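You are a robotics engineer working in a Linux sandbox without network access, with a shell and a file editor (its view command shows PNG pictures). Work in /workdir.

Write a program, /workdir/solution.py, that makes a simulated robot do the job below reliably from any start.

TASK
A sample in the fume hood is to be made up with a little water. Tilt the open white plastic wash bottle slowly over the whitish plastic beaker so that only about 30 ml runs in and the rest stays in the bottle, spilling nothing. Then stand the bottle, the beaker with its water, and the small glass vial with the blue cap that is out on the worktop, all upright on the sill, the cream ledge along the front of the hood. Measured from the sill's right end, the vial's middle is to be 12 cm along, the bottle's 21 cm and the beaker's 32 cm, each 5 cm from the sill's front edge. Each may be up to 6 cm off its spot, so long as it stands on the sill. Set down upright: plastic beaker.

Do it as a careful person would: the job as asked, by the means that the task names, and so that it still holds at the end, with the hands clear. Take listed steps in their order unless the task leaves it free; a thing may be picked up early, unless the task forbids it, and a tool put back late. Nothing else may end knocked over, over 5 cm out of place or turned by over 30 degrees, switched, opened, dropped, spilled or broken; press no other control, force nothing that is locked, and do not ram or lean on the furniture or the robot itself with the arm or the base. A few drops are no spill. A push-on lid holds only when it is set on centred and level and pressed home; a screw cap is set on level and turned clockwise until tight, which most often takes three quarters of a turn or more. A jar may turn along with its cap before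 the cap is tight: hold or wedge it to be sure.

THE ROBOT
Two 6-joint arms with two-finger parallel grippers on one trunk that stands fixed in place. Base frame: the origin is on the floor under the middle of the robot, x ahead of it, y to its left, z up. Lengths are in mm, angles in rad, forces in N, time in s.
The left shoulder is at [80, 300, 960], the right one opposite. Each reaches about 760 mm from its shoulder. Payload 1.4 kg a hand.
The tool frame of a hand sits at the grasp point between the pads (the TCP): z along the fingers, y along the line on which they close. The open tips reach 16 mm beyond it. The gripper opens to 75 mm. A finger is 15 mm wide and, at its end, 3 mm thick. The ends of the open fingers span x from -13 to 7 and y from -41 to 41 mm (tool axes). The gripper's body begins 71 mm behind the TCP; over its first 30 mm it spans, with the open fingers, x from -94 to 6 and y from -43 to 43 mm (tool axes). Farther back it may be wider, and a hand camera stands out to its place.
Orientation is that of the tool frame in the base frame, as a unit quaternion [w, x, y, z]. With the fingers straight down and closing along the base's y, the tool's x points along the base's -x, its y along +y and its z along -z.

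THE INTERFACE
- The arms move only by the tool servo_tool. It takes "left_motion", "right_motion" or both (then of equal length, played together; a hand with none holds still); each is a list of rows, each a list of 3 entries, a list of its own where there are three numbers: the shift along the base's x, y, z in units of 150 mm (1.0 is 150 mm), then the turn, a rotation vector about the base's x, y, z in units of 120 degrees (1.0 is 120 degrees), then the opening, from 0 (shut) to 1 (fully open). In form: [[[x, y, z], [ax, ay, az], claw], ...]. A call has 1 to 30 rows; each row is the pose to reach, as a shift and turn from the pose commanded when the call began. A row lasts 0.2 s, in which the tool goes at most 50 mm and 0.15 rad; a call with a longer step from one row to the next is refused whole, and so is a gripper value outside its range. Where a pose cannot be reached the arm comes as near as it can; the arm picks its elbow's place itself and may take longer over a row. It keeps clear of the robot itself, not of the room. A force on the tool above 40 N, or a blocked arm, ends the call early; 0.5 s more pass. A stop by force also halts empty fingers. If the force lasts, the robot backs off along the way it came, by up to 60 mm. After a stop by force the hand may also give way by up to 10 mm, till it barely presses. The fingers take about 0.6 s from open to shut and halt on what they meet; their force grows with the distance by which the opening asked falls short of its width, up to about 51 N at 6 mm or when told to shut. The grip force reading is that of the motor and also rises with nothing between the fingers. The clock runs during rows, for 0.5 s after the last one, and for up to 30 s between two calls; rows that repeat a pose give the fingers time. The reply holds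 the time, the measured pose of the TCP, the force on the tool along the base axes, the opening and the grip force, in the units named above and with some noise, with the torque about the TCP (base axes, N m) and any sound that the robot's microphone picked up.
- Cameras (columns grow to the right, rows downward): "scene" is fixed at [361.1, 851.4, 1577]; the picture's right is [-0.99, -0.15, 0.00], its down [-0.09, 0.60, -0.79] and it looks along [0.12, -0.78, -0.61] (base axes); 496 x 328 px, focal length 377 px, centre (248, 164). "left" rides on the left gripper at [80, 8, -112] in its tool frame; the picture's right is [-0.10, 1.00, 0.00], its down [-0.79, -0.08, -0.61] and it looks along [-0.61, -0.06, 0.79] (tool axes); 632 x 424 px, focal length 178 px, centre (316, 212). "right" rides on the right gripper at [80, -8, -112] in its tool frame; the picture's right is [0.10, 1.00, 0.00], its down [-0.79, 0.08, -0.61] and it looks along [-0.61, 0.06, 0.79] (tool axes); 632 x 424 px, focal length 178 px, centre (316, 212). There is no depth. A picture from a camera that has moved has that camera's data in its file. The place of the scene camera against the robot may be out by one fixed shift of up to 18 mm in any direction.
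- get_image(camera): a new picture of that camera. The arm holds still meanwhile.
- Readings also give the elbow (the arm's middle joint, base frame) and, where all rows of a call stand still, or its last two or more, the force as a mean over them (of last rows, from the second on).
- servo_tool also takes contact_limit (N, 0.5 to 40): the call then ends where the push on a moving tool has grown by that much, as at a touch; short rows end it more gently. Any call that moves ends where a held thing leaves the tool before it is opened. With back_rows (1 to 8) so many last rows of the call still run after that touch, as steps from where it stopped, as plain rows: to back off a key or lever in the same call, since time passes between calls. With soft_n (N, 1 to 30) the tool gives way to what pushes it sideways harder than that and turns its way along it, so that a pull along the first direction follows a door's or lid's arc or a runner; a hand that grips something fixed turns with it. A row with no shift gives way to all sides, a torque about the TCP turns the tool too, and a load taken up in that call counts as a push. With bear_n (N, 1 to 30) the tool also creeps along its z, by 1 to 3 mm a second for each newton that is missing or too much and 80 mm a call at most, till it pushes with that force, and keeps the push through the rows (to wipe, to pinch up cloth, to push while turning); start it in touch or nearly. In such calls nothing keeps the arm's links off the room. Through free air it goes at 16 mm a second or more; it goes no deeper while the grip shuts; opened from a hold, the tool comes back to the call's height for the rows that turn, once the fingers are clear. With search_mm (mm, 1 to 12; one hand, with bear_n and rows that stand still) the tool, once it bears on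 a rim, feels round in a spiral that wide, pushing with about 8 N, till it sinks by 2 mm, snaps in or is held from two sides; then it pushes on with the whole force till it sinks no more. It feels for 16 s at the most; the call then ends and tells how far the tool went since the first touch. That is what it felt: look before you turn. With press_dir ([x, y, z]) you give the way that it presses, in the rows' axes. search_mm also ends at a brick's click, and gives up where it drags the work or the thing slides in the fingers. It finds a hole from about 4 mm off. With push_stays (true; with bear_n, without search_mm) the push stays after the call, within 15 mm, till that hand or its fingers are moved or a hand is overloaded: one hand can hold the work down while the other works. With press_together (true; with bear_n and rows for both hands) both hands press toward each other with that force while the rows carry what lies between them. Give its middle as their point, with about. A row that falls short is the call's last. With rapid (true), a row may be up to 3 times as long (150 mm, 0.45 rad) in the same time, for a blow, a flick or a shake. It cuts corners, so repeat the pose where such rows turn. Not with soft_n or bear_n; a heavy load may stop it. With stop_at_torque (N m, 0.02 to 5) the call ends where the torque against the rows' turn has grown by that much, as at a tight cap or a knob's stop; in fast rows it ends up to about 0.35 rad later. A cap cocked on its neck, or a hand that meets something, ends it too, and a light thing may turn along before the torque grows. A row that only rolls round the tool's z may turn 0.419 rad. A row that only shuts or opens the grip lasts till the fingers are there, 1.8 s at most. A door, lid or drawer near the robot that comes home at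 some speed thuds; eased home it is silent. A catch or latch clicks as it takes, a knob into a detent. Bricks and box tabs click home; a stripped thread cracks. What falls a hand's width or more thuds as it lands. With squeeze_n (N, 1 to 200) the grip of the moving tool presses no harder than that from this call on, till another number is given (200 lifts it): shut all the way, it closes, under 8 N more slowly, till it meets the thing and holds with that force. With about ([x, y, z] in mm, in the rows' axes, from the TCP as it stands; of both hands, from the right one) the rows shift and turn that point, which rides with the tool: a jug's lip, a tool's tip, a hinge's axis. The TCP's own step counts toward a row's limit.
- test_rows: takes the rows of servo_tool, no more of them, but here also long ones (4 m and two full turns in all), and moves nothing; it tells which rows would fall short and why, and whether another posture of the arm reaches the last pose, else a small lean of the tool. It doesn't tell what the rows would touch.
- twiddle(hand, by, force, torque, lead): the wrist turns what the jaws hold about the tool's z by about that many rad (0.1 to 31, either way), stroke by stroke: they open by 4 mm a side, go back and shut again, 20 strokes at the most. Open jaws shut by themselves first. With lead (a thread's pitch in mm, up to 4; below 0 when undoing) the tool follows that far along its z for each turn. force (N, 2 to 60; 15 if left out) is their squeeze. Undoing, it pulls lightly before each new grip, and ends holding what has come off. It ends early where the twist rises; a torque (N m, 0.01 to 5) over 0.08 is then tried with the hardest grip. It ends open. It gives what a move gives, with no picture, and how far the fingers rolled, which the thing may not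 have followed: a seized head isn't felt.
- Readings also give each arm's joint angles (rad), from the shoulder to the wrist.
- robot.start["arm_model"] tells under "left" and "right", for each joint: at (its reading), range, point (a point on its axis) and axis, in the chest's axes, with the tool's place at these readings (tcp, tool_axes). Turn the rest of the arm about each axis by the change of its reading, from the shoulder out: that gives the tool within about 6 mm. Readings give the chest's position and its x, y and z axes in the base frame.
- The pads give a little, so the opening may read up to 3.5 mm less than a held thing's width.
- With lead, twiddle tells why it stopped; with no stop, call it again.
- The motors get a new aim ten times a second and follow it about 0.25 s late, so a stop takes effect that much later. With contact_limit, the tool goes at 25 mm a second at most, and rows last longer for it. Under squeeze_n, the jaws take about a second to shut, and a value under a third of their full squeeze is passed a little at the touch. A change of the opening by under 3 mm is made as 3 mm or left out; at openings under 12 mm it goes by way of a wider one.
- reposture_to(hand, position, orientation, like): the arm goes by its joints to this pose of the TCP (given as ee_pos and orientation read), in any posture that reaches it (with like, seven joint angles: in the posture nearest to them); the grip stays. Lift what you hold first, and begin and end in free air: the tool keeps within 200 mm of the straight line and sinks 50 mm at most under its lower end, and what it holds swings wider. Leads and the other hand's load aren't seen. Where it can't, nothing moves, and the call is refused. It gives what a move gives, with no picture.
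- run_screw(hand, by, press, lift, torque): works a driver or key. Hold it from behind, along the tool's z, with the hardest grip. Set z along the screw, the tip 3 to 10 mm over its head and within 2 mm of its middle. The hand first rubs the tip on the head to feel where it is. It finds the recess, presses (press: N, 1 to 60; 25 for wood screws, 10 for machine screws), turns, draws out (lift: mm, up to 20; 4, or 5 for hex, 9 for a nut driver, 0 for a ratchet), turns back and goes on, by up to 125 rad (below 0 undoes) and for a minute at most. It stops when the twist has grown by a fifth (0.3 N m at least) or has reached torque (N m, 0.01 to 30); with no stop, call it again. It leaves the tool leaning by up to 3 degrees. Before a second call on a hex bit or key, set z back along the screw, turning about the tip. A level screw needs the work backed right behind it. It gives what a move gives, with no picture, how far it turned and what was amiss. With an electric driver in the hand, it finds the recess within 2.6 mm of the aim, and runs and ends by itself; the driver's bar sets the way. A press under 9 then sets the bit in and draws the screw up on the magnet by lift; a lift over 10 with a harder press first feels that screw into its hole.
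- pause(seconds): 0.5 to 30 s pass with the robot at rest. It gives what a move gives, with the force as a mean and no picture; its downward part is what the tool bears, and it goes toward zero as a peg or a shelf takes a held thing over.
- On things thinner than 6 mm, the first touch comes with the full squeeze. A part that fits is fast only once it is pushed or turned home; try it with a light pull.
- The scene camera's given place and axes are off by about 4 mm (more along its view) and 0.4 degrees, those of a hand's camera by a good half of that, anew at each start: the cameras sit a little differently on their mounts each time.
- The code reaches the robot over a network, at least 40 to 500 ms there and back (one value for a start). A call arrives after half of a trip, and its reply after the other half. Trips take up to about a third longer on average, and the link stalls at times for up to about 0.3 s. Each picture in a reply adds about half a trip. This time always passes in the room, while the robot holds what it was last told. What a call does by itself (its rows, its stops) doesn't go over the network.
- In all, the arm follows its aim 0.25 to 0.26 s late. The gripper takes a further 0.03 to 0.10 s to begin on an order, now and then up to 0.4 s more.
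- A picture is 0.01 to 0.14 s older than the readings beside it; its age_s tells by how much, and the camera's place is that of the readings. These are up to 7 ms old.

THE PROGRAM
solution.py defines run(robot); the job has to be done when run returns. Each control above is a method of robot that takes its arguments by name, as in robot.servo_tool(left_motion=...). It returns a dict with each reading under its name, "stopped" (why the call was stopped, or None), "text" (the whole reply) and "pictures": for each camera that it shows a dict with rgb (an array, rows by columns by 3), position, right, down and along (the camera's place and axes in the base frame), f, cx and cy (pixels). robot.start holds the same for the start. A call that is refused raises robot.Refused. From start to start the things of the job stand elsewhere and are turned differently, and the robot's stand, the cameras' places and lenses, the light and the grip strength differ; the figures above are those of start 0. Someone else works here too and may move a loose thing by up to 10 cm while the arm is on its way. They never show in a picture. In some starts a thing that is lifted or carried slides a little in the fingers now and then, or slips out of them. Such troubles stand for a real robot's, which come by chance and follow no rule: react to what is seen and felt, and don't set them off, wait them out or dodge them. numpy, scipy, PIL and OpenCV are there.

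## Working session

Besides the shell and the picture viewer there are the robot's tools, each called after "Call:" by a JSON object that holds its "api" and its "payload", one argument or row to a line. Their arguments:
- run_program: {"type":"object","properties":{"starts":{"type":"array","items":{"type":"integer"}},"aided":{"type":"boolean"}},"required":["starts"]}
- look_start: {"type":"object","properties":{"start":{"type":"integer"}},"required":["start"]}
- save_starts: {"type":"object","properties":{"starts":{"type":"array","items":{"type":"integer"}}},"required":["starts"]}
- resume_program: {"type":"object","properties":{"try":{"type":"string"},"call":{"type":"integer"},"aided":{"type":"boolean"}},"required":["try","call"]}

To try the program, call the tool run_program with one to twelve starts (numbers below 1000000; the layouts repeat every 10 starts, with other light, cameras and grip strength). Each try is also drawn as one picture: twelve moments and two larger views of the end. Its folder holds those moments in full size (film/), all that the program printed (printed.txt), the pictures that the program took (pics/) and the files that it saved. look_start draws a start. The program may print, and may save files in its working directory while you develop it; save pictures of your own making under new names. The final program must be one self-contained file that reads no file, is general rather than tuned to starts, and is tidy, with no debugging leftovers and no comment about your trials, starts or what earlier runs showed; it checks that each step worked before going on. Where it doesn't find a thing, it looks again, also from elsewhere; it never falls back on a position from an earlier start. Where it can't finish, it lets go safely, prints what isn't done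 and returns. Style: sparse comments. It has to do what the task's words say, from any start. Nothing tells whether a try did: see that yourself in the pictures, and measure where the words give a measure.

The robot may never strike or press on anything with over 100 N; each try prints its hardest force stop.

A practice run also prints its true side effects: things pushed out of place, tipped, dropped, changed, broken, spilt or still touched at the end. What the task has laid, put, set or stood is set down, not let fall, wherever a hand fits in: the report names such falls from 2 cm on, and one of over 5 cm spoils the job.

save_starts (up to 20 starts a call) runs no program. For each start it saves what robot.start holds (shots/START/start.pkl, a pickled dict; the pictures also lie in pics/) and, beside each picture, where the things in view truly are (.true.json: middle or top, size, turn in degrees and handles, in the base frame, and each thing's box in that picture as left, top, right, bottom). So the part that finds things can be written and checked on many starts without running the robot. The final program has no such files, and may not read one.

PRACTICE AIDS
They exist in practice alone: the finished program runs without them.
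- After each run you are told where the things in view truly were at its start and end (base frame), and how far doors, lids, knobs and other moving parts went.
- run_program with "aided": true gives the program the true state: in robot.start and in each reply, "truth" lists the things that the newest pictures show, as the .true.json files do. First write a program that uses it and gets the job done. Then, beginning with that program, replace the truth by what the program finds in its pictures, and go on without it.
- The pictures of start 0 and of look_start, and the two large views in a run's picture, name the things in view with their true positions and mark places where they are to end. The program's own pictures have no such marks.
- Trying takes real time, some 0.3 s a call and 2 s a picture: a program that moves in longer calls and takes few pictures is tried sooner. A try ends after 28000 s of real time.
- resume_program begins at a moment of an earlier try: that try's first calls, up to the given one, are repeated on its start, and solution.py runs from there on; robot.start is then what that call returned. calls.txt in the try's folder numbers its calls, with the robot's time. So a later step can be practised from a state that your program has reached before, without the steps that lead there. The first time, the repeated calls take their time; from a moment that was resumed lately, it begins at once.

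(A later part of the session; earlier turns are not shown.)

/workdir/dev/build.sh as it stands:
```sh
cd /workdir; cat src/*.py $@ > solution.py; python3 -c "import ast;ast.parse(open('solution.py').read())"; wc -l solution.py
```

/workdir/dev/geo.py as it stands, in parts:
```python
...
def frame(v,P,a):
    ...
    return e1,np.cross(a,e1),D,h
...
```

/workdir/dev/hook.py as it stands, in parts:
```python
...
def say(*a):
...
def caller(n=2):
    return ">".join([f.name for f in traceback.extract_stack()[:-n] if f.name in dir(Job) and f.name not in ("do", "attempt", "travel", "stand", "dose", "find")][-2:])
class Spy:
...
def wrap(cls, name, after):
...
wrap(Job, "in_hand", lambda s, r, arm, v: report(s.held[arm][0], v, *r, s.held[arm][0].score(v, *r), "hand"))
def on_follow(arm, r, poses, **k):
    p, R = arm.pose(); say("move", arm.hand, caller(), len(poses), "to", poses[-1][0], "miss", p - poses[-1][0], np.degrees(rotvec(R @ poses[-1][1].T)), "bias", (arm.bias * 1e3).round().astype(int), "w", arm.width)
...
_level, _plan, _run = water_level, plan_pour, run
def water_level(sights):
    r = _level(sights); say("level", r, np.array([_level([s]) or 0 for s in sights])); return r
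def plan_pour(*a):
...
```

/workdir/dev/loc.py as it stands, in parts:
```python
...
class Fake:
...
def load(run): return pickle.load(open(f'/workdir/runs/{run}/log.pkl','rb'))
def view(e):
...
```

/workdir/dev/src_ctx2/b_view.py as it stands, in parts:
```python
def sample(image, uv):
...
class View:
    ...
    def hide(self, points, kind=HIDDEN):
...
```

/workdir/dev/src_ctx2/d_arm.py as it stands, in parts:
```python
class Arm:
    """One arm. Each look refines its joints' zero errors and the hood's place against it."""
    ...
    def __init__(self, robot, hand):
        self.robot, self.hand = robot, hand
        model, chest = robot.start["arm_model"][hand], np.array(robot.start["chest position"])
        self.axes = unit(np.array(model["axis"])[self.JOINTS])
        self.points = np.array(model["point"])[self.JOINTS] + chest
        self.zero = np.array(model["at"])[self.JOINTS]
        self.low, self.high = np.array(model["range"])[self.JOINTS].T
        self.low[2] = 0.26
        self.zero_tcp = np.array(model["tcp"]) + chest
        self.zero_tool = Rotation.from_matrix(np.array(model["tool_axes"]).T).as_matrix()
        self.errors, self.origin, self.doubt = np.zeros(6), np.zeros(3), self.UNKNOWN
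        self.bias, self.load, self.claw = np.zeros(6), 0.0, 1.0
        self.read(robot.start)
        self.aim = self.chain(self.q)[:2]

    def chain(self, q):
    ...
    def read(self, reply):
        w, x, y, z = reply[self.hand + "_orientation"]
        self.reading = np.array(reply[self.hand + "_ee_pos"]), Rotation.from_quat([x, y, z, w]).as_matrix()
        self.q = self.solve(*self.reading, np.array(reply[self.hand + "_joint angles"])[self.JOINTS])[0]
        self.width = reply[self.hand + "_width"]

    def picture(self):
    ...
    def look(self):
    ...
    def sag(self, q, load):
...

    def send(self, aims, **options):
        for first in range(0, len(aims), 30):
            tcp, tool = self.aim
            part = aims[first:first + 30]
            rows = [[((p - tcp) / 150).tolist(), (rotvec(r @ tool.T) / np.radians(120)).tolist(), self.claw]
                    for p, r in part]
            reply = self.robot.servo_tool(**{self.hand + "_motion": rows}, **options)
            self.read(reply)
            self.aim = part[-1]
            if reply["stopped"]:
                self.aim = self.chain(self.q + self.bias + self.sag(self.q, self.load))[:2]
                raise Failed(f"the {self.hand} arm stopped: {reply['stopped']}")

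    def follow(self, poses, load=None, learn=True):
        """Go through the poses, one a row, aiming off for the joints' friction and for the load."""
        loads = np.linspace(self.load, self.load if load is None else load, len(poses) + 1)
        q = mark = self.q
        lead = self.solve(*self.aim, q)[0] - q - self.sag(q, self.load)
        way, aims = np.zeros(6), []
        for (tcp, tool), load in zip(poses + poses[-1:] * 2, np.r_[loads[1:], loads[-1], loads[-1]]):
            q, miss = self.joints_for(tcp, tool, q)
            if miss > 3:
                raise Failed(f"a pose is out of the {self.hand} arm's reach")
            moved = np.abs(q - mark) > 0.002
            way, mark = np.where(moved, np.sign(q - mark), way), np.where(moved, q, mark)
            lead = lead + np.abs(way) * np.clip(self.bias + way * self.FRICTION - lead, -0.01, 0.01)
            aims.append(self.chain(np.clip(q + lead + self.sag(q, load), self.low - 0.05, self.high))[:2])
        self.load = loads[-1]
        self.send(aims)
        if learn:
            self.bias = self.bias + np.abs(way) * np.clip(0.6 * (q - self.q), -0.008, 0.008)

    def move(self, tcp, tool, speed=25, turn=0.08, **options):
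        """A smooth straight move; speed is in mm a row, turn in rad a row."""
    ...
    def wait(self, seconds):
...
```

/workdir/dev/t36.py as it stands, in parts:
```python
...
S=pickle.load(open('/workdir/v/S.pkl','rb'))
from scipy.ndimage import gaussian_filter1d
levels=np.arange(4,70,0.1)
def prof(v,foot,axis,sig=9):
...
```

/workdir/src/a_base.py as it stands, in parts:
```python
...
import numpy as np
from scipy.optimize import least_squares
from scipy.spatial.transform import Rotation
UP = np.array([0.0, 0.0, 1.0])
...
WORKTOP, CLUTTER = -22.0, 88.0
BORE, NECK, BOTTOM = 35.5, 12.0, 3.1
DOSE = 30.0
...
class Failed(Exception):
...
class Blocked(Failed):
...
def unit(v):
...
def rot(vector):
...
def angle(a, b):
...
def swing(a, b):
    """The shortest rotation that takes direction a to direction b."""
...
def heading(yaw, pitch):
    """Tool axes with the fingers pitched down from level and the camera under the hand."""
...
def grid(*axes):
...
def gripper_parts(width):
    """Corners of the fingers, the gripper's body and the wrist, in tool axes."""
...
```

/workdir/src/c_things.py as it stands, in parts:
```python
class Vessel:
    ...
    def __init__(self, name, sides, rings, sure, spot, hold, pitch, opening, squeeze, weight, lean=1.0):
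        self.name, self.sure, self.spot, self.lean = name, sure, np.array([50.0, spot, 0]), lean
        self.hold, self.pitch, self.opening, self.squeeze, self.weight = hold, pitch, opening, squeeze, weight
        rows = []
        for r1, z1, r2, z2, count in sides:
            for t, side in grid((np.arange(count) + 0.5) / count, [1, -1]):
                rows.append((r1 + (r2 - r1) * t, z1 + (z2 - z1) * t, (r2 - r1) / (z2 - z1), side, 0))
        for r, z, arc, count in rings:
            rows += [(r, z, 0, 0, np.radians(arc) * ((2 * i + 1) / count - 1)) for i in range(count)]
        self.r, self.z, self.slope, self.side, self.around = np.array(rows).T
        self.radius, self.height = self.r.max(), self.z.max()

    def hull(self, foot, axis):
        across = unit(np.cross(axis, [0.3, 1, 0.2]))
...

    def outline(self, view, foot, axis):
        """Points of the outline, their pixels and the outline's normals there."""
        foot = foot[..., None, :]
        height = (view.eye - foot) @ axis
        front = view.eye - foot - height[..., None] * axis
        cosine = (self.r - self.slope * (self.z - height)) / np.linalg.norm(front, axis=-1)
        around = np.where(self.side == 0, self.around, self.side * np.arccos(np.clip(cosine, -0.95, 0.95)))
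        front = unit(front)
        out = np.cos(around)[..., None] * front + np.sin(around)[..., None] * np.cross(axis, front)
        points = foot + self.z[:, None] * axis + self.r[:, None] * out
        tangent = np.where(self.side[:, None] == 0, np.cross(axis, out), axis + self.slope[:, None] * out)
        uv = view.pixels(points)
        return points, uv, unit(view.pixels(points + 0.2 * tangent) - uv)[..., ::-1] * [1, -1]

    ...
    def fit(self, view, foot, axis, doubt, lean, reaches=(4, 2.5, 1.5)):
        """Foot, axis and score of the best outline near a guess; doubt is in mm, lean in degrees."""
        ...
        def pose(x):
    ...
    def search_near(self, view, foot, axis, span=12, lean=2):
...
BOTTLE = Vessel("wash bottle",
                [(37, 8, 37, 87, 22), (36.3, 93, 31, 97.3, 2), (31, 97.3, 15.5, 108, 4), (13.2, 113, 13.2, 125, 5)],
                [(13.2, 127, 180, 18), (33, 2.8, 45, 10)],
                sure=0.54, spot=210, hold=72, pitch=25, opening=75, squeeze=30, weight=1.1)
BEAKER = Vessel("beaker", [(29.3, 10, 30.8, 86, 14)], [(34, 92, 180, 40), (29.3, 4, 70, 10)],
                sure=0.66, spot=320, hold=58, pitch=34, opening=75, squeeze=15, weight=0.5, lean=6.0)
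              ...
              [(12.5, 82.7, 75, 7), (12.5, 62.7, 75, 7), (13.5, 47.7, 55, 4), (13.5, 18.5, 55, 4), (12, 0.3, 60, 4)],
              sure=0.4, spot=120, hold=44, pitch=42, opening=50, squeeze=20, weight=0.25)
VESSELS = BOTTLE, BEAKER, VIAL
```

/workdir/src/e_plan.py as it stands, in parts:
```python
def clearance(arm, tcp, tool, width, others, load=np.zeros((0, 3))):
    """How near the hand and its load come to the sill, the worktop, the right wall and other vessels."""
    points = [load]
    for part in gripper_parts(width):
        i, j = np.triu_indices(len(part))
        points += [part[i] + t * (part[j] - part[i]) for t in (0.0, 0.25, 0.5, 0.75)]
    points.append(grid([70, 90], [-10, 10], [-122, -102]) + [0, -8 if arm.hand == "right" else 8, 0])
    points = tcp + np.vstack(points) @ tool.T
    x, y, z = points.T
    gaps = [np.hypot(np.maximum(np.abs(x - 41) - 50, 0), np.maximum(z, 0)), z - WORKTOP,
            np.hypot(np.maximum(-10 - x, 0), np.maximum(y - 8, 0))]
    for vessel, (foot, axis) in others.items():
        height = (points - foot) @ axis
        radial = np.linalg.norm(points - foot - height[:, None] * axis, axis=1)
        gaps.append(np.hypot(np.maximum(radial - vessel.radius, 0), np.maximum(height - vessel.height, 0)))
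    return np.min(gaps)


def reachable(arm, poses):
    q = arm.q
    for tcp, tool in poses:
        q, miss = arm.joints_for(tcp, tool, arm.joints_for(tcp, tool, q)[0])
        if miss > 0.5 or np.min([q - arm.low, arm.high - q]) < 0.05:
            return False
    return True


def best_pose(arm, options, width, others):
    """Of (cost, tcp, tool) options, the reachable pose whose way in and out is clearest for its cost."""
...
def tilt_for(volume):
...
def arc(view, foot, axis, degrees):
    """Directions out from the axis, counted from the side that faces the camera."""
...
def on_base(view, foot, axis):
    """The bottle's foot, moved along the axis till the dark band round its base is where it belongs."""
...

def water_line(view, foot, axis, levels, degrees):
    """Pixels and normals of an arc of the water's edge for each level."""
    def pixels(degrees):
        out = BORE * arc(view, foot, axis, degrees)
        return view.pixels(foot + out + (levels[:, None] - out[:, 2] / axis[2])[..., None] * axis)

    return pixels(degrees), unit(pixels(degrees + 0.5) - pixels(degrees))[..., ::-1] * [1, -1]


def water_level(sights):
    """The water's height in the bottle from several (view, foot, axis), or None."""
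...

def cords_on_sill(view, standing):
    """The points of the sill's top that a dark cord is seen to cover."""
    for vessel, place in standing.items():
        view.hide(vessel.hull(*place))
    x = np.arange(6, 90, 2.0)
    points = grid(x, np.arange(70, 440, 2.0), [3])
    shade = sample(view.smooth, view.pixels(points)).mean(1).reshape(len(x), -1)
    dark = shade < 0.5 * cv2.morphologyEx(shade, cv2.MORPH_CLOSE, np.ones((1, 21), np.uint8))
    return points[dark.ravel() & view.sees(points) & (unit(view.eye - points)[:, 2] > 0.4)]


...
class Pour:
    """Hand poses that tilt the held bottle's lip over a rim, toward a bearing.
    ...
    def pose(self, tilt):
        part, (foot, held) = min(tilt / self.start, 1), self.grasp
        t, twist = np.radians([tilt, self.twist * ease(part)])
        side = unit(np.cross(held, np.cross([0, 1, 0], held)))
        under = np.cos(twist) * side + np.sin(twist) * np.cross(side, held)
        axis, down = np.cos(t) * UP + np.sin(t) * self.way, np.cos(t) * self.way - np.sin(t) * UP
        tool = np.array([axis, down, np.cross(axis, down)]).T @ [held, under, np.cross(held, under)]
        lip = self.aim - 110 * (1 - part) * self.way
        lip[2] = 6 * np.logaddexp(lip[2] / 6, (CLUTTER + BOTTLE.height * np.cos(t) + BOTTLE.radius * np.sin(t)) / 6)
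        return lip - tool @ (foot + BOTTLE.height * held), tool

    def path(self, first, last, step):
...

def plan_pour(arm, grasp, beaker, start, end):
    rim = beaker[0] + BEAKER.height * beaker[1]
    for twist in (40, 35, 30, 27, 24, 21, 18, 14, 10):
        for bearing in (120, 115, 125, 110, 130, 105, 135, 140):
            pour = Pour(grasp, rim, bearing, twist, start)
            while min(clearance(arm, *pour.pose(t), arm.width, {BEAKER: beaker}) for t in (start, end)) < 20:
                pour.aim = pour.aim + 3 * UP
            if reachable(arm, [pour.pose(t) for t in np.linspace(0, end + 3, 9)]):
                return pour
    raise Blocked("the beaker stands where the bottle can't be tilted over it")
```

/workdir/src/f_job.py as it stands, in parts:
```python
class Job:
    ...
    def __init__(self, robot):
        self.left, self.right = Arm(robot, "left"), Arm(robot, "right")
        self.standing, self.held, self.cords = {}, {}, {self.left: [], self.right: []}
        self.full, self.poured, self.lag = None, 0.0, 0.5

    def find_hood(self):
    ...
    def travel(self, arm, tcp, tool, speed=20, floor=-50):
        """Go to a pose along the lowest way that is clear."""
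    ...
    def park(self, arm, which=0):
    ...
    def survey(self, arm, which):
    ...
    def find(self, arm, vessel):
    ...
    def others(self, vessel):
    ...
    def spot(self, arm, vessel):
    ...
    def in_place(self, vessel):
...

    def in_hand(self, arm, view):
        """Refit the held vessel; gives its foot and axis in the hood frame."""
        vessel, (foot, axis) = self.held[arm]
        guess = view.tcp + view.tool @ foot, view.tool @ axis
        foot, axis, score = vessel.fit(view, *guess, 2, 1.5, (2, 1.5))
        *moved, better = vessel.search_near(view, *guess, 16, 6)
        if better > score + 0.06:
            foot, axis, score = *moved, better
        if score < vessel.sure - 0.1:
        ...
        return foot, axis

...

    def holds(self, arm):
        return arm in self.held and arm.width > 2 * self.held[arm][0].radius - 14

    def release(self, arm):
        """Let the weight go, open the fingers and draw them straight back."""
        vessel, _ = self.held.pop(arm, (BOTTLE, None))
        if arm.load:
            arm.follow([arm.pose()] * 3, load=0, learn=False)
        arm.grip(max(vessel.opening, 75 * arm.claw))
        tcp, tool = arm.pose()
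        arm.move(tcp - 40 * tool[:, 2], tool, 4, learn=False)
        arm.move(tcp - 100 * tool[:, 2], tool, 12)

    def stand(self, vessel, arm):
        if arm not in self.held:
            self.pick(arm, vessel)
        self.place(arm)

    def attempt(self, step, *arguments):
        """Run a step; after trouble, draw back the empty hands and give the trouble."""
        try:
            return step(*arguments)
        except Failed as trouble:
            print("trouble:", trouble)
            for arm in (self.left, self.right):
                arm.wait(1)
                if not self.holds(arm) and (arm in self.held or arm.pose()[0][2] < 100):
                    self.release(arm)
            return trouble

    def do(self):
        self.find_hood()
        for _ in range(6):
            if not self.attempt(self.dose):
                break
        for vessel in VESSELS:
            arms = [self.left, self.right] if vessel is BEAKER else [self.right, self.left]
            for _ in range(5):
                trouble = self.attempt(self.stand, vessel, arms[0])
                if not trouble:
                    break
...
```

View /workdir/v/a.png

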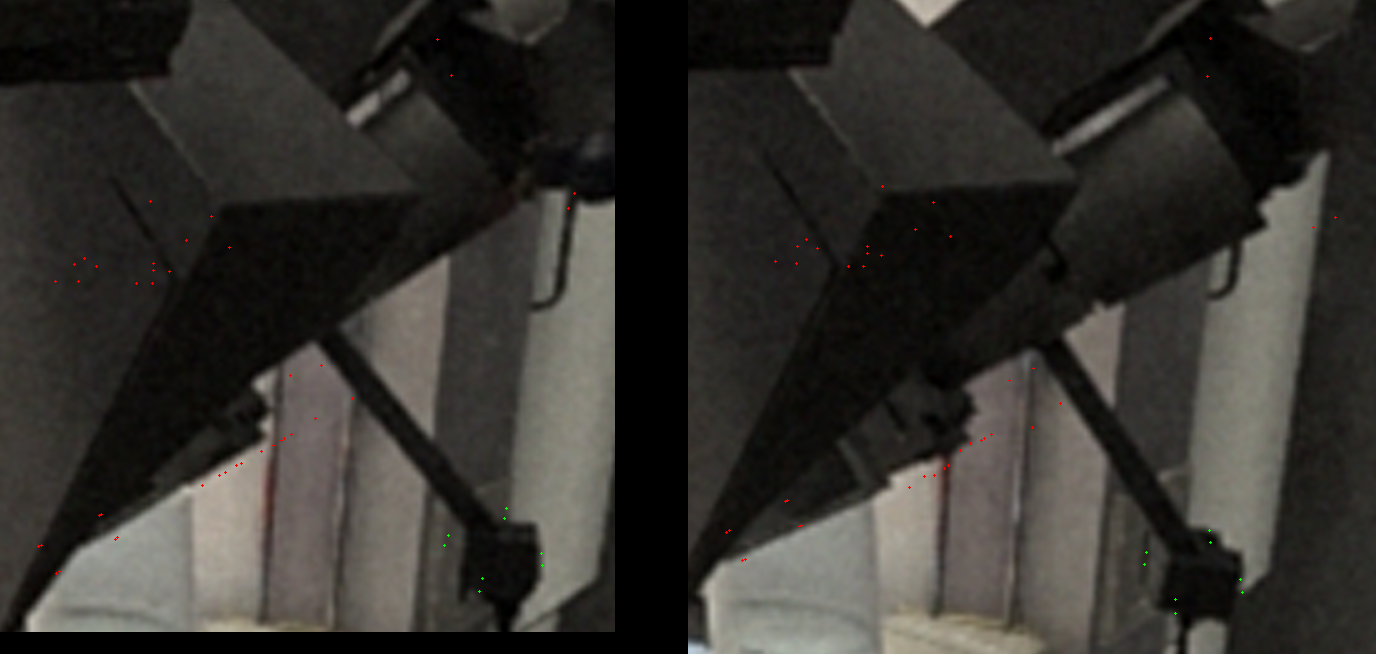

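```bash
cd /workdir; cp -r src dev/src_ctx3; python3 - <<'E'
import re
def sub(f,a,b):
    s=open(f).read(); assert s.count(a)==1,(f,a,s.count(a)); open(f,'w').write(s.replace(a,b))
sub('src/a_base.py','from scipy.optimize','from scipy.ndimage import gaussian_filter1d\nfrom scipy.optimize')
c='src/c_things.py'
sub(c,'''        self.radius, self.height = self.r.max(), self.z.max()
''','''        self.radius, self.height = self.r.max(), self.z.max()
        self.steps = np.array([(r, self.z[self.r >= r].max()) for r in np.unique(self.r)])
''')
sub(c,'''    def outline(self, view''','''    def distance(self, points, foot, axis):
        height = (points - foot) @ axis
        radial = np.linalg.norm(points - foot - height[:, None] * axis, axis=1)
        return np.linalg.norm(np.maximum(np.c_[radial, height][:, None] - self.steps, 0), axis=2).min()

    def outline(self, view''')
sub(c,'hold=72, pitch=25','hold=74, pitch=23')
sub(c,'hold=44, pitch=42, opening=50','hold=66, pitch=28, opening=48')
d='src/d_arm.py'
sub(d,'''        self.bias, self.load, self.claw = np.zeros(6), 0.0, 1.0
''','''        self.bias, self.load, self.claw, self.girth = np.zeros(6), 0.0, 1.0, 42.0
''')
sub(d,'''            reply = self.robot.servo_tool(**{self.hand + "_motion": rows}, **options)
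            self.read(reply)
            self.aim = part[-1]
            if reply["stopped"]:
                self.aim = self.chain(self.q + self.bias + self.sag(self.q, self.load))[:2]
                raise Failed(f"the {self.hand} arm stopped: {reply['stopped']}")
''','''            try:
                reply = self.robot.servo_tool(**{self.hand + "_motion": rows}, **options)
            except self.robot.Refused as refusal:
                raise Failed(f"a move was refused: {refusal}") from refusal
            self.read(reply)
            self.aim = self.reading if reply["stopped"] else part[-1]
            if reply["stopped"]:
                raise Failed(f"the {self.hand} arm {reply['stopped']}")
            if "leant on" in reply["text"] and not leaning:
                self.girth += 6
                raise Failed(f"the {self.hand} arm touched something")
''')
sub(d,'''    def send(self, aims, **options):
''','''    def send(self, aims, **options):
        leaning = "leant on" in self.news
''')
sub(d,'''        self.width = reply[self.hand + "_width"]
''','''        self.width, self.news = reply[self.hand + "_width"], reply["text"]
''')
sub(d,'''            self.bias = self.bias + np.abs(way) * np.clip(0.6 * (q - self.q), -0.008, 0.008)''',
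'''            self.bias = np.clip(self.bias + np.abs(way) * np.clip(0.6 * (q - self.q), -0.008, 0.008), -0.02, 0.02)''')
e='src/e_plan.py'
s=open(e).read()
s=s[s.index('def reachable'):]
s='''def clearance(arm, tcp, tool, width, others, load=np.zeros((0, 3))):
    """How near the hand, its load and the forearm come to the hood and to other vessels."""
    points = [load, grid([70, 90], [-10, 10], [-122, -102]) + [0, -8 if arm.hand == "right" else 8, 0]]
    for part in gripper_parts(width):
        i, j = np.triu_indices(len(part))
        points += [part[i] + t * (part[j] - part[i]) for t in (0.0, 0.25, 0.5, 0.75)]
    points = tcp + np.vstack(points) @ tool.T
    forearm = np.linspace(arm.points[0] - arm.origin, tcp + tool @ [-53, 0, -167], 40)

    def from_wall(points):
        return np.hypot(np.maximum(-10 - points[:, 0], 0), np.maximum(points[:, 1] - 8, 0)).min()

    x, _, z = points.T
    from_sill = np.hypot(np.maximum(np.abs(x - 41) - 50, 0), np.maximum(z, 0)).min()
    return min(from_sill, z.min() - WORKTOP, from_wall(points), from_wall(forearm) - arm.girth,
               *(vessel.distance(points, *place) for vessel, place in others.items()))


'''+s
a,b=s.index('def water_line'),s.index('def cords_on_sill')
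s=s[:a]+'''def water_level(sights, highest):
    """The water's height in the bottle from several (view, foot, axis), or None.

    The surface is lighter than what shows behind its far edge; its near edge may go either way.
    """
    levels = np.arange(BOTTOM + 5, highest, 0.1)

    def step(view, foot, axis, middle):
        out = BORE * arc(view, foot, axis, middle + np.arange(-55, 56, 2))
        edge = foot + out + (levels[:, None] - out[:, 2] / axis[2])[..., None] * axis
        green = np.log(sample(view.smooth, view.pixels(edge))[..., 1] + 10)
        return np.tanh(-225 * gaussian_filter1d(green, 9, axis=0, order=1))

    score = np.mean([step(*sight, 180) + 0.5 * np.abs(step(*sight, 0)) for sight in sights], (0, 2))
    peak = (np.abs(levels - levels[score.argmax()]) < 2) * np.maximum(score - 0.7 * score.max(), 0)
    return np.average(levels, weights=peak) if score.max() > 0.7 else None


'''+s[b:]
s=s.replace('lip = self.aim - 110 * (1 - part) * self.way','lip = self.aim - (1 - part) * np.array([25, 105, 0])')
a=s.index('def plan_pour')
s=s[:a]+'''def plan_pour(arm, grasp, beaker, start, end):
    rim = beaker[0] + BEAKER.height * beaker[1]
    options = grid([38, 32, 27, 23, 19, 15, 10, 5], np.arange(80, 141, 5))
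    for twist, bearing in sorted(options, key=lambda option: 0.2 * abs(option[1] - 115) - option[0]):
        pour = Pour(grasp, rim, bearing, twist, start)
        while min(clearance(arm, *pour.pose(t), arm.width, {BEAKER: beaker}) for t in (start, end)) < 18:
            pour.aim = pour.aim + 3 * UP
            if pour.aim[2] > rim[2] + 90:
                break
        else:
            poses = [pour.pose(t) for t in np.linspace(end + 4, 0, 10)]
            if reachable(arm, poses) and min(clearance(arm, *pose, arm.width, {}) for pose in poses) > 8:
                return pour
    raise Blocked("the beaker stands where the bottle can't be tilted over it")


'''
open(e,'w').write(s)
E
cd dev; cat > t38.py <<'E'
exec(open('loc.py').read())
import time
S=pickle.load(open('/workdir/v/S.pkl','rb'))
for k,ss in S.items():
    sg=[(view(e),f,a) for e,f,a in ss]
    print(k,np.array([water_level(sg,70) or 0,water_level(sg[:2],70) or 0]),np.array([water_level([s],70) or 0 for s in sg]))
for s in (0,4,2):
    L=load('008_start%d'%s); e=[e for e in L if e['cam']=='right' and 'volume' in e['tag']][0]
    arm=Arm(Fake(s),'right'); arm.errors,arm.origin,arm.q,arm.width=e['errors'],e['origin'],e['q'],72
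    tool=heading(0,24); grasp=(-74*UP@tool,UP@tool)
    for b in ((135,292),(135,240),(135,195),(135,390),(200,200),(130,340)):
        beaker=np.array([*b,-20.]),unit(np.array([-.06,.11,1])); t=time.time()
        try: p=plan_pour(arm,grasp,beaker,82,102); print(s,b,'bearing %.0f twist %d h %.0f'%(np.degrees(np.arctan2(p.way[1],p.way[0])),p.twist,p.aim[2]-72),'%.1fs'%(time.time()-t))
        except Failed as f: print(s,b,'none %.1fs'%(time.time()-t))
E
python3 t38.py
```

```text
('008_start0', 10) [23.8 22.7] [22.5 18.4 15.2]
('008_start0', 14) [24.5 24.2] [24.  17.6 14.3]
('008_start0', 18) [24.9 24.5] [19.7 17.4 13.9]
('008_start0', 22) [24.8 24.4] [19.6 17.2 14.1]
('008_start0', 26) [24.7 24.4] [23.8 17.2 14. ]
('008_start0', 30) [24.6 24.3] [24.  17.5 13.9]
('008_start11', 10) [19.4 19.3] [19.6 19.  19.3]
('008_start11', 14) [19.5 19.5] [19.7 19.2 19.3]
('008_start11', 18) [19.4 19.4] [19.6 19.2 19.2]
('008_start11', 22) [19.4 19.4] [19.6 19.2 19.3]
('008_start11', 26) [19.4 19.5] [19.7 19.2 19.3]
('008_start11', 30) [19.5 19.5] [19.7 19.2 19.3]
('008_start4', 10) [25.7 25.5] [25.6 25.3 26.8]
('008_start4', 14) [25.9 25.6] [25.7 25.6 27.2]
('008_start4', 18) [25.9 25.6] [25.7 25.5 27.2]
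('008_start4', 22) [25.9 25.6] [25.6 25.7 27.3]
('008_start4', 26) [25.9 25.6] [25.7 25.6 27.2]
('008_start4', 30) [25.9 25.6] [25.6 25.6 27.1]
('008_start2', 10) [22.7 22.7] [22.9 22.6 22.4]
('008_start2', 22) [22.4 22.6] [22.7 22.5 22. ]
('008_start2', 29) [16.8 16.9] [16.9 16.2 16.7]
('008_start2', 36) [13.9 13.9] [14.1 13.7 14. ]
('007_start3', 8) [24.9 25.1] [25.1 25.  24.6]
('007_start3', 18) [14.5 14.5] [14.4 14.6 14.5]
0 (135, 292) bearing 115 twist 27 h 67 0.9s
0 (135, 240) bearing 115 twist 32 h 61 0.4s
0 (135, 195) bearing 100 twist 32 h 61 0.7s
0 (135, 390) bearing 135 twist 10 h 76 4.0s
0 (200, 200) bearing 100 twist 15 h 70 2.5s
0 (130, 340) bearing 130 twist 23 h 70 1.3s
4 (135, 292) bearing 115 twist 38 h 58 0.0s
4 (135, 240) bearing 115 twist 38 h 58 0.0s
4 (135, 195) bearing 100 twist 38 h 58 0.2s
4 (135, 390) bearing 130 twist 23 h 70 1.4s
4 (200, 200) bearing 100 twist 27 h 64 0.9s
4 (130, 340) bearing 120 twist 32 h 61 0.4s
2 (135, 292) bearing 120 twist 38 h 58 0.1s
2 (135, 240) bearing 115 twist 38 h 58 0.0s
2 (135, 195) bearing 100 twist 38 h 58 0.2s
2 (135, 390) bearing 140 twist 23 h 70 1.6s
2 (200, 200) bearing 95 twist 27 h 64 1.0s
2 (130, 340) bearing 130 twist 32 h 64 0.5s
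```

```bash
cd /workdir; python3 - <<'E'
f='src/f_job.py'
s=open(f).read()
head=s[:s.index('    def in_hand(self')]
head=head.replace('''        self.full, self.poured, self.lag = None, 0.0, 0.5
''','''        self.homes, self.full, self.poured, self.lag = {}, None, 0.0, 0.0
''')
tail='''    def holds(self, arm):
        return arm in self.held and arm.width > 2 * self.held[arm][0].radius - 14

    def in_hand(self, arm, view):
        """Refit the held vessel; gives its foot and axis in the hood frame."""
        vessel, (foot, axis) = self.held[arm]
        guess = view.tcp + view.tool @ foot, view.tool @ axis
        foot, axis, score = vessel.fit(view, *guess, 2, 1.5, (2, 1.5))
        *moved, better = vessel.search_near(view, *guess, 16, 6)
        if better > score + 0.06:
            foot, axis, score = *moved, better
        if score < 0.6 * vessel.sure or not self.holds(arm):
            raise Failed(f"the {vessel.name} isn't seen in the hand")
        self.held[arm] = vessel, ((foot - view.tcp) @ view.tool, axis @ view.tool)
        return foot, axis

    def pick(self, arm, vessel):
        foot, axis = self.find(arm, vessel)
        axis = axis if vessel.lean > 3 else UP
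        options = [(0.15 * abs(turn) + 1.2 * abs(tip), foot + vessel.hold * axis,
                    swing(UP, axis) @ heading(self.YAWS[arm.hand] + turn, vessel.pitch + tip))
                   for turn, tip in grid(np.arange(-32, 33, 4), [-6, -3, 0, 3, 7])]
        tcp, tool = best_pose(arm, options, vessel.opening, self.others(vessel))
        upright = swing(axis, UP) @ tool
        arm.claw = vessel.opening / 75
        self.travel(arm, tcp - 100 * tool[:, 2], tool)

        def sight():
            view = arm.look()
            foot, axis, score = vessel.search_near(view, *self.standing[vessel], 14, vessel.lean)
            if score < 0.85 * vessel.sure:
                raise Failed(f"the {vessel.name} isn't where it was")
            grip = foot + vessel.hold * axis
            axis = axis if vessel.lean > 3 else UP
            self.standing[vessel] = grip - vessel.hold * axis, axis
            self.cords[arm].append(cords_on_sill(view, self.standing))
            return grip, swing(UP, axis) @ upright, (grip - view.tcp) @ view.tool

        grip, tool, offset = sight()
        for back, speed in ((65, 10), (45, 6), (45, 3), (45, 3), (2, 4)):
            if speed != 3 or abs(offset[1]) > 1.5:
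                arm.move(grip - back * tool[:, 2], tool, speed, learn=back > 2)
                grip, tool, offset = sight()
        if np.linalg.norm(offset) > 12:
            raise Failed(f"the hand didn't get to the {vessel.name}")
        arm.grip(0, squeeze_n=vessel.squeeze)
        tcp, tool = arm.pose()
        if abs(arm.width - 2 * vessel.radius + 4) > 9:
            raise Failed(f"the fingers missed the {vessel.name}")
        foot, axis = self.standing.pop(vessel)
        self.held[arm], self.homes[vessel] = (vessel, ((foot - tcp) @ tool, axis @ tool)), foot
        arm.move(tcp + 3 * UP, tool, 1, load=vessel.weight, learn=False)
        arm.move(tcp + (22 - foot[2]) * UP, tool, 8)
        if self.in_hand(arm, arm.look())[0][2] < foot[2] + 8:
            raise Failed(f"the {vessel.name} didn't come up")

    def upright(self, arm, yaw):
        """The tool's axes at which the held vessel is upright."""
        vessel, (_, axis) = self.held[arm]
        tool = heading(yaw, vessel.pitch)
        return swing(tool @ axis, UP) @ tool

    def volume(self):
        """The ml in the held bottle, read at three places and leans."""
        arm, sights = self.right, []
        for y, lean in ((170, 0.0), (157, 0.04), (144, 0.08)):
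            tool = self.upright(arm, self.YAWS[arm.hand])
            tool = rot(lean * tool[:, 1]) @ tool
            tcp = np.array([110, y, CLUTTER + 150 * lean]) - tool @ self.held[arm][1][0]
            self.travel(arm, tcp, tool, 12, tcp[2] - 15)
            arm.wait(1.5)
            view = arm.look()
            foot, axis = self.in_hand(arm, view)
            foot, axis, _ = BOTTLE.fit(view, on_base(view, foot, axis), axis, 1, 1.5, (1.2, 1.2))
            sights.append((view, on_base(view, foot, axis), axis))
        section = np.pi * BORE ** 2 / 1e3
        level = water_level(sights, 65 if self.full is None else BOTTOM + self.full / section + 3)
        if level is None:
            raise Failed("the water in the bottle can't be seen")
        volume = section * (level - BOTTOM)
        self.full = self.full or volume
        self.poured = self.full - volume
        return volume

    def tip(self, onset, end):
        """Tilt the bottle over the beaker as far as end and back; gives the tilt reached."""
        arm, start = self.right, onset - 11
        watched = self.find(self.left, BEAKER)
        self.travel(arm, *plan_pour(arm, self.held[arm][1], watched, start, end).pose(0), 12)
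        view = arm.look()
        view.hide(BOTTLE.hull(*self.in_hand(arm, view)))
        *beaker, score = BEAKER.search_near(view, *watched, 20, 5)
        if score < 0.85 * BEAKER.sure:
            raise Failed("the beaker isn't where it was")
        pour = plan_pour(arm, self.held[arm][1], beaker, start, end)
        arm.move(*pour.pose(0), 12)
        try:
            arm.follow(pour.path(0, start, 2.5))
            foot, axis = self.in_hand(arm, arm.look())
            if np.linalg.norm(foot + BOTTLE.height * axis - pour.aim) > 14:
                raise Failed("the bottle has slid in the fingers")
            pour.grasp = self.held[arm][1]
            arm.follow(pour.path(start, onset - 4, 0.7))
            foot, _, score = BEAKER.search_near(self.left.look(), *watched, 10, 2)
            if score < 0.75 * BEAKER.sure or np.linalg.norm(foot - watched[0]) > 8:
                raise Failed("the beaker has been moved")
            arm.follow(pour.path(onset - 4, end, 0.3))
            arm.wait(3)
            return angle(arm.pose()[1] @ pour.grasp[1], UP)
        finally:
            tilt = angle(arm.pose()[1] @ pour.grasp[1], UP)
            arm.follow(pour.path(tilt, min(tilt, start), 1.2) + pour.path(min(tilt, start), 0, 2.5))

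    def dose(self):
        """Pour in portions: the first stays short and shows how the flow answers to the tilt."""
        if self.right not in self.held:
            self.pick(self.right, BOTTLE)
        volume, portion = self.volume(), 23
        for _ in range(5):
            if self.poured > DOSE - 2.5:
                return
            goal = volume - min(DOSE - self.poured, portion)
            reached = self.tip(tilt_for(volume) + min(self.lag, 0), tilt_for(goal) + self.lag)
            before, volume = volume, self.volume()
            self.lag = reached - tilt_for(volume)
            portion = DOSE if before - volume > 3 else portion

    def put_down(self, arm, spot):
        vessel, (foot, axis) = self.held[arm]
        tools = [(0.15 * abs(turn), self.upright(arm, self.YAWS[arm.hand] + turn)) for turn in range(-32, 33, 4)]
        _, tool = best_pose(arm, [(cost, spot - tool @ foot, tool) for cost, tool in tools],
                            vessel.opening, self.others(vessel))
        self.travel(arm, np.r_[spot[:2], 22] - tool @ foot, tool, 12)
        for height, speed in ((8, 4), (-3, 1.5), (-4, 1.5), (-6, 1.5), (None, 0)):
            above = self.in_hand(arm, arm.look())[0][2] - spot[2]
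            if height is None or (height < 0 and above < 2.5):
                break
            foot, axis = self.held[arm][1]
            tool = swing(tool @ axis, UP) @ tool
            arm.move(spot + height * UP - tool @ foot, tool, speed, 0.05, learn=height > 0)
        if above > 8:
            raise Failed(f"the {vessel.name} doesn't come down")
        self.standing[vessel] = spot, UP
        self.release(arm)

    def release(self, arm):
        """Let the weight go, open the fingers and draw them straight back."""
        vessel, _ = self.held.pop(arm, (BOTTLE, None))
        if arm.load:
            arm.follow([arm.pose()] * 3, load=0, learn=False)
        arm.grip(max(vessel.opening, 75 * arm.claw))
        tcp, tool = arm.pose()
        arm.move(tcp - 40 * tool[:, 2], tool, 4, learn=False)
        arm.move(tcp - 100 * tool[:, 2], tool, 12)

    def stand(self, vessel, arm):
        if arm not in self.held:
            self.pick(arm, vessel)
        self.put_down(arm, self.spot(arm, vessel))
        *self.standing[vessel], score = vessel.search_near(arm.look(), *self.standing[vessel], 14, 4)
        if score < vessel.sure or not self.in_place(vessel):
            raise Failed(f"the {vessel.name} doesn't stand right")
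        self.park(arm)

    def attempt(self, step, *arguments):
        """Run a step. After trouble, draw back the empty hands and give the trouble."""
        try:
            step(*arguments)
            return None
        except Failed as trouble:
            print(f"{step.__name__}: {trouble}")
            for arm in (self.left, self.right):
                arm.wait(1)
                if step != self.release and not self.holds(arm) and (arm in self.held or arm.pose()[0][2] < 100):
                    self.attempt(self.release, arm)
            return trouble

    def bring(self, vessel):
        """Stand a vessel on its spot, with the other hand if the first can't; else put it back."""
        arms = [self.left, self.right] if vessel is BEAKER else [self.right, self.left]
        for _ in range(5):
            trouble = self.attempt(self.stand, vessel, arms[0])
            if not trouble:
                return
            if isinstance(trouble, Blocked):
                self.put_back(arms[0])
                arms.reverse()
        self.put_back(arms[0])

    def put_back(self, arm):
        for _ in range(3):
            if arm in self.held:
                self.attempt(self.put_down, arm, self.homes[self.held[arm][0]])
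        if arm not in self.held:
            self.attempt(self.park, arm)

    def review(self):
        """Look at the sill afresh; gives the vessels that aren't seen in their places."""
        missing = list(VESSELS)
        for arm, which in ((self.right, 0), (self.left, 0), (self.right, 1), (self.right, 2)):
            if missing and arm not in self.held:
                try:
                    seen = self.survey(arm, which)
                except Failed:
                    continue
                missing = [vessel for vessel in missing if vessel not in seen or not self.in_place(vessel)]
        return missing

    def do(self):
        """Gives what is left undone."""
        if all(self.attempt(self.find_hood) for _ in range(2)):
            return ["everything: the sill wasn't found"]
        for _ in range(6):
            if not self.attempt(self.dose):
                break
        missing = VESSELS
        for _ in range(2):
            for vessel in missing:
                self.bring(vessel)
            missing = self.review()
        for arm in (self.left, self.right):
            if arm not in self.held:
                tcp, tool = arm.pose()
                self.attempt(self.travel, arm, np.r_[-70, tcp[1:]], tool)
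        undone = [f"the {vessel.name} doesn't stand on its spot" for vessel in missing]
        if abs(self.poured - DOSE) > 6:
            undone.insert(0, f"{self.poured:.0f} ml were poured instead of {DOSE:.0f}")
        return undone


def run(robot):
    job = Job(robot)
    undone = job.do()
    print("Not done: " + "; ".join(undone) if undone else f"Done, with about {job.poured:.0f} ml in the beaker.")
'''
open(f,'w').write(head+tail)
h=open('dev/hook.py').read()
h=h.replace('''def water_level(sights):
    r = _level(sights); say("level", r, np.array([_level([s]) or 0 for s in sights])); return r''','''def water_level(sights, top):
    r = _level(sights, top); say("level", r, np.array([_level([s], top) or 0 for s in sights])); return r
wrap(Job, "volume", lambda s, r: (say("volume %.1f poured %.1f" % (r, s.poured)), print("v %.1f" % r, end=" ")))
wrap(Job, "tip", lambda s, r, *a: (say("tipped %.1f" % r, np.array(a)), print("t %.1f" % r, end=" ")))
wrap(Job, "attempt", lambda s, r, *a: say("TROUBLE", r) if r else 0)''')
h=h.replace('("do", "attempt", "travel", "stand", "dose", "find")','("do", "attempt", "travel", "stand", "dose", "find", "bring")')
h=h.replace('def on_follow(arm, r, poses, **k)','def on_follow(arm, r, poses, *a, **k)')
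open('dev/hook.py','w').write(h)
E
sed -i 's/            missing = self.review()/            missing = self.review()\n            if not missing:\n                break/' src/f_job.py
python3 - <<'E'
import pickle
s=pickle.load(open('/workdir/shots/2/start.pkl','rb')); print(list(s.keys())); print(s.get('text','')[:200])
E
sh dev/build.sh dev/hook.py; python3 -c "import solution"; grep -n "stopped" src/d_arm.py
```

```text
['stopped', 'text', 'clock', 'left_ee_pos', 'left_orientation', 'left_wrist_force', 'left_ft_torque', 'left_width', 'left_finger_force', 'left_joint angles', 'left_elbow', 'right_ee_pos', 'right_orientation', 'right_wrist_force', 'right_ft_torque', 'right_width', 'right_finger_force', 'right_joint angles', 'right_elbow', 'chest position', 'chest axes', 'pictures', 'arm_model']
clock: 0.0
left_ee_pos: [305.9, 298.4, 1033.2]
left_orientation: [0.002, 0.003, 1.0, -0.004]
left_wrist_force: [-0.7, -0.1, 0.6]
left_ft_torque: [-0.02, 0.01, -0.02]
left_width: 75.0
left_finger_force
1020 solution.py
109:            self.aim = self.reading if reply["stopped"] else part[-1]
110:            if reply["stopped"]:
111:                raise Failed(f"the {self.hand} arm {reply['stopped']}")
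```

```bash
cd /workdir; sed -i 's/\*self.standing\[vessel\], 14, 4)/*self.standing[vessel], 14, vessel.lean)/' src/f_job.py; sh dev/build.sh dev/hook.py; python3 -c "import solution"
```

```text
1020 solution.py
```

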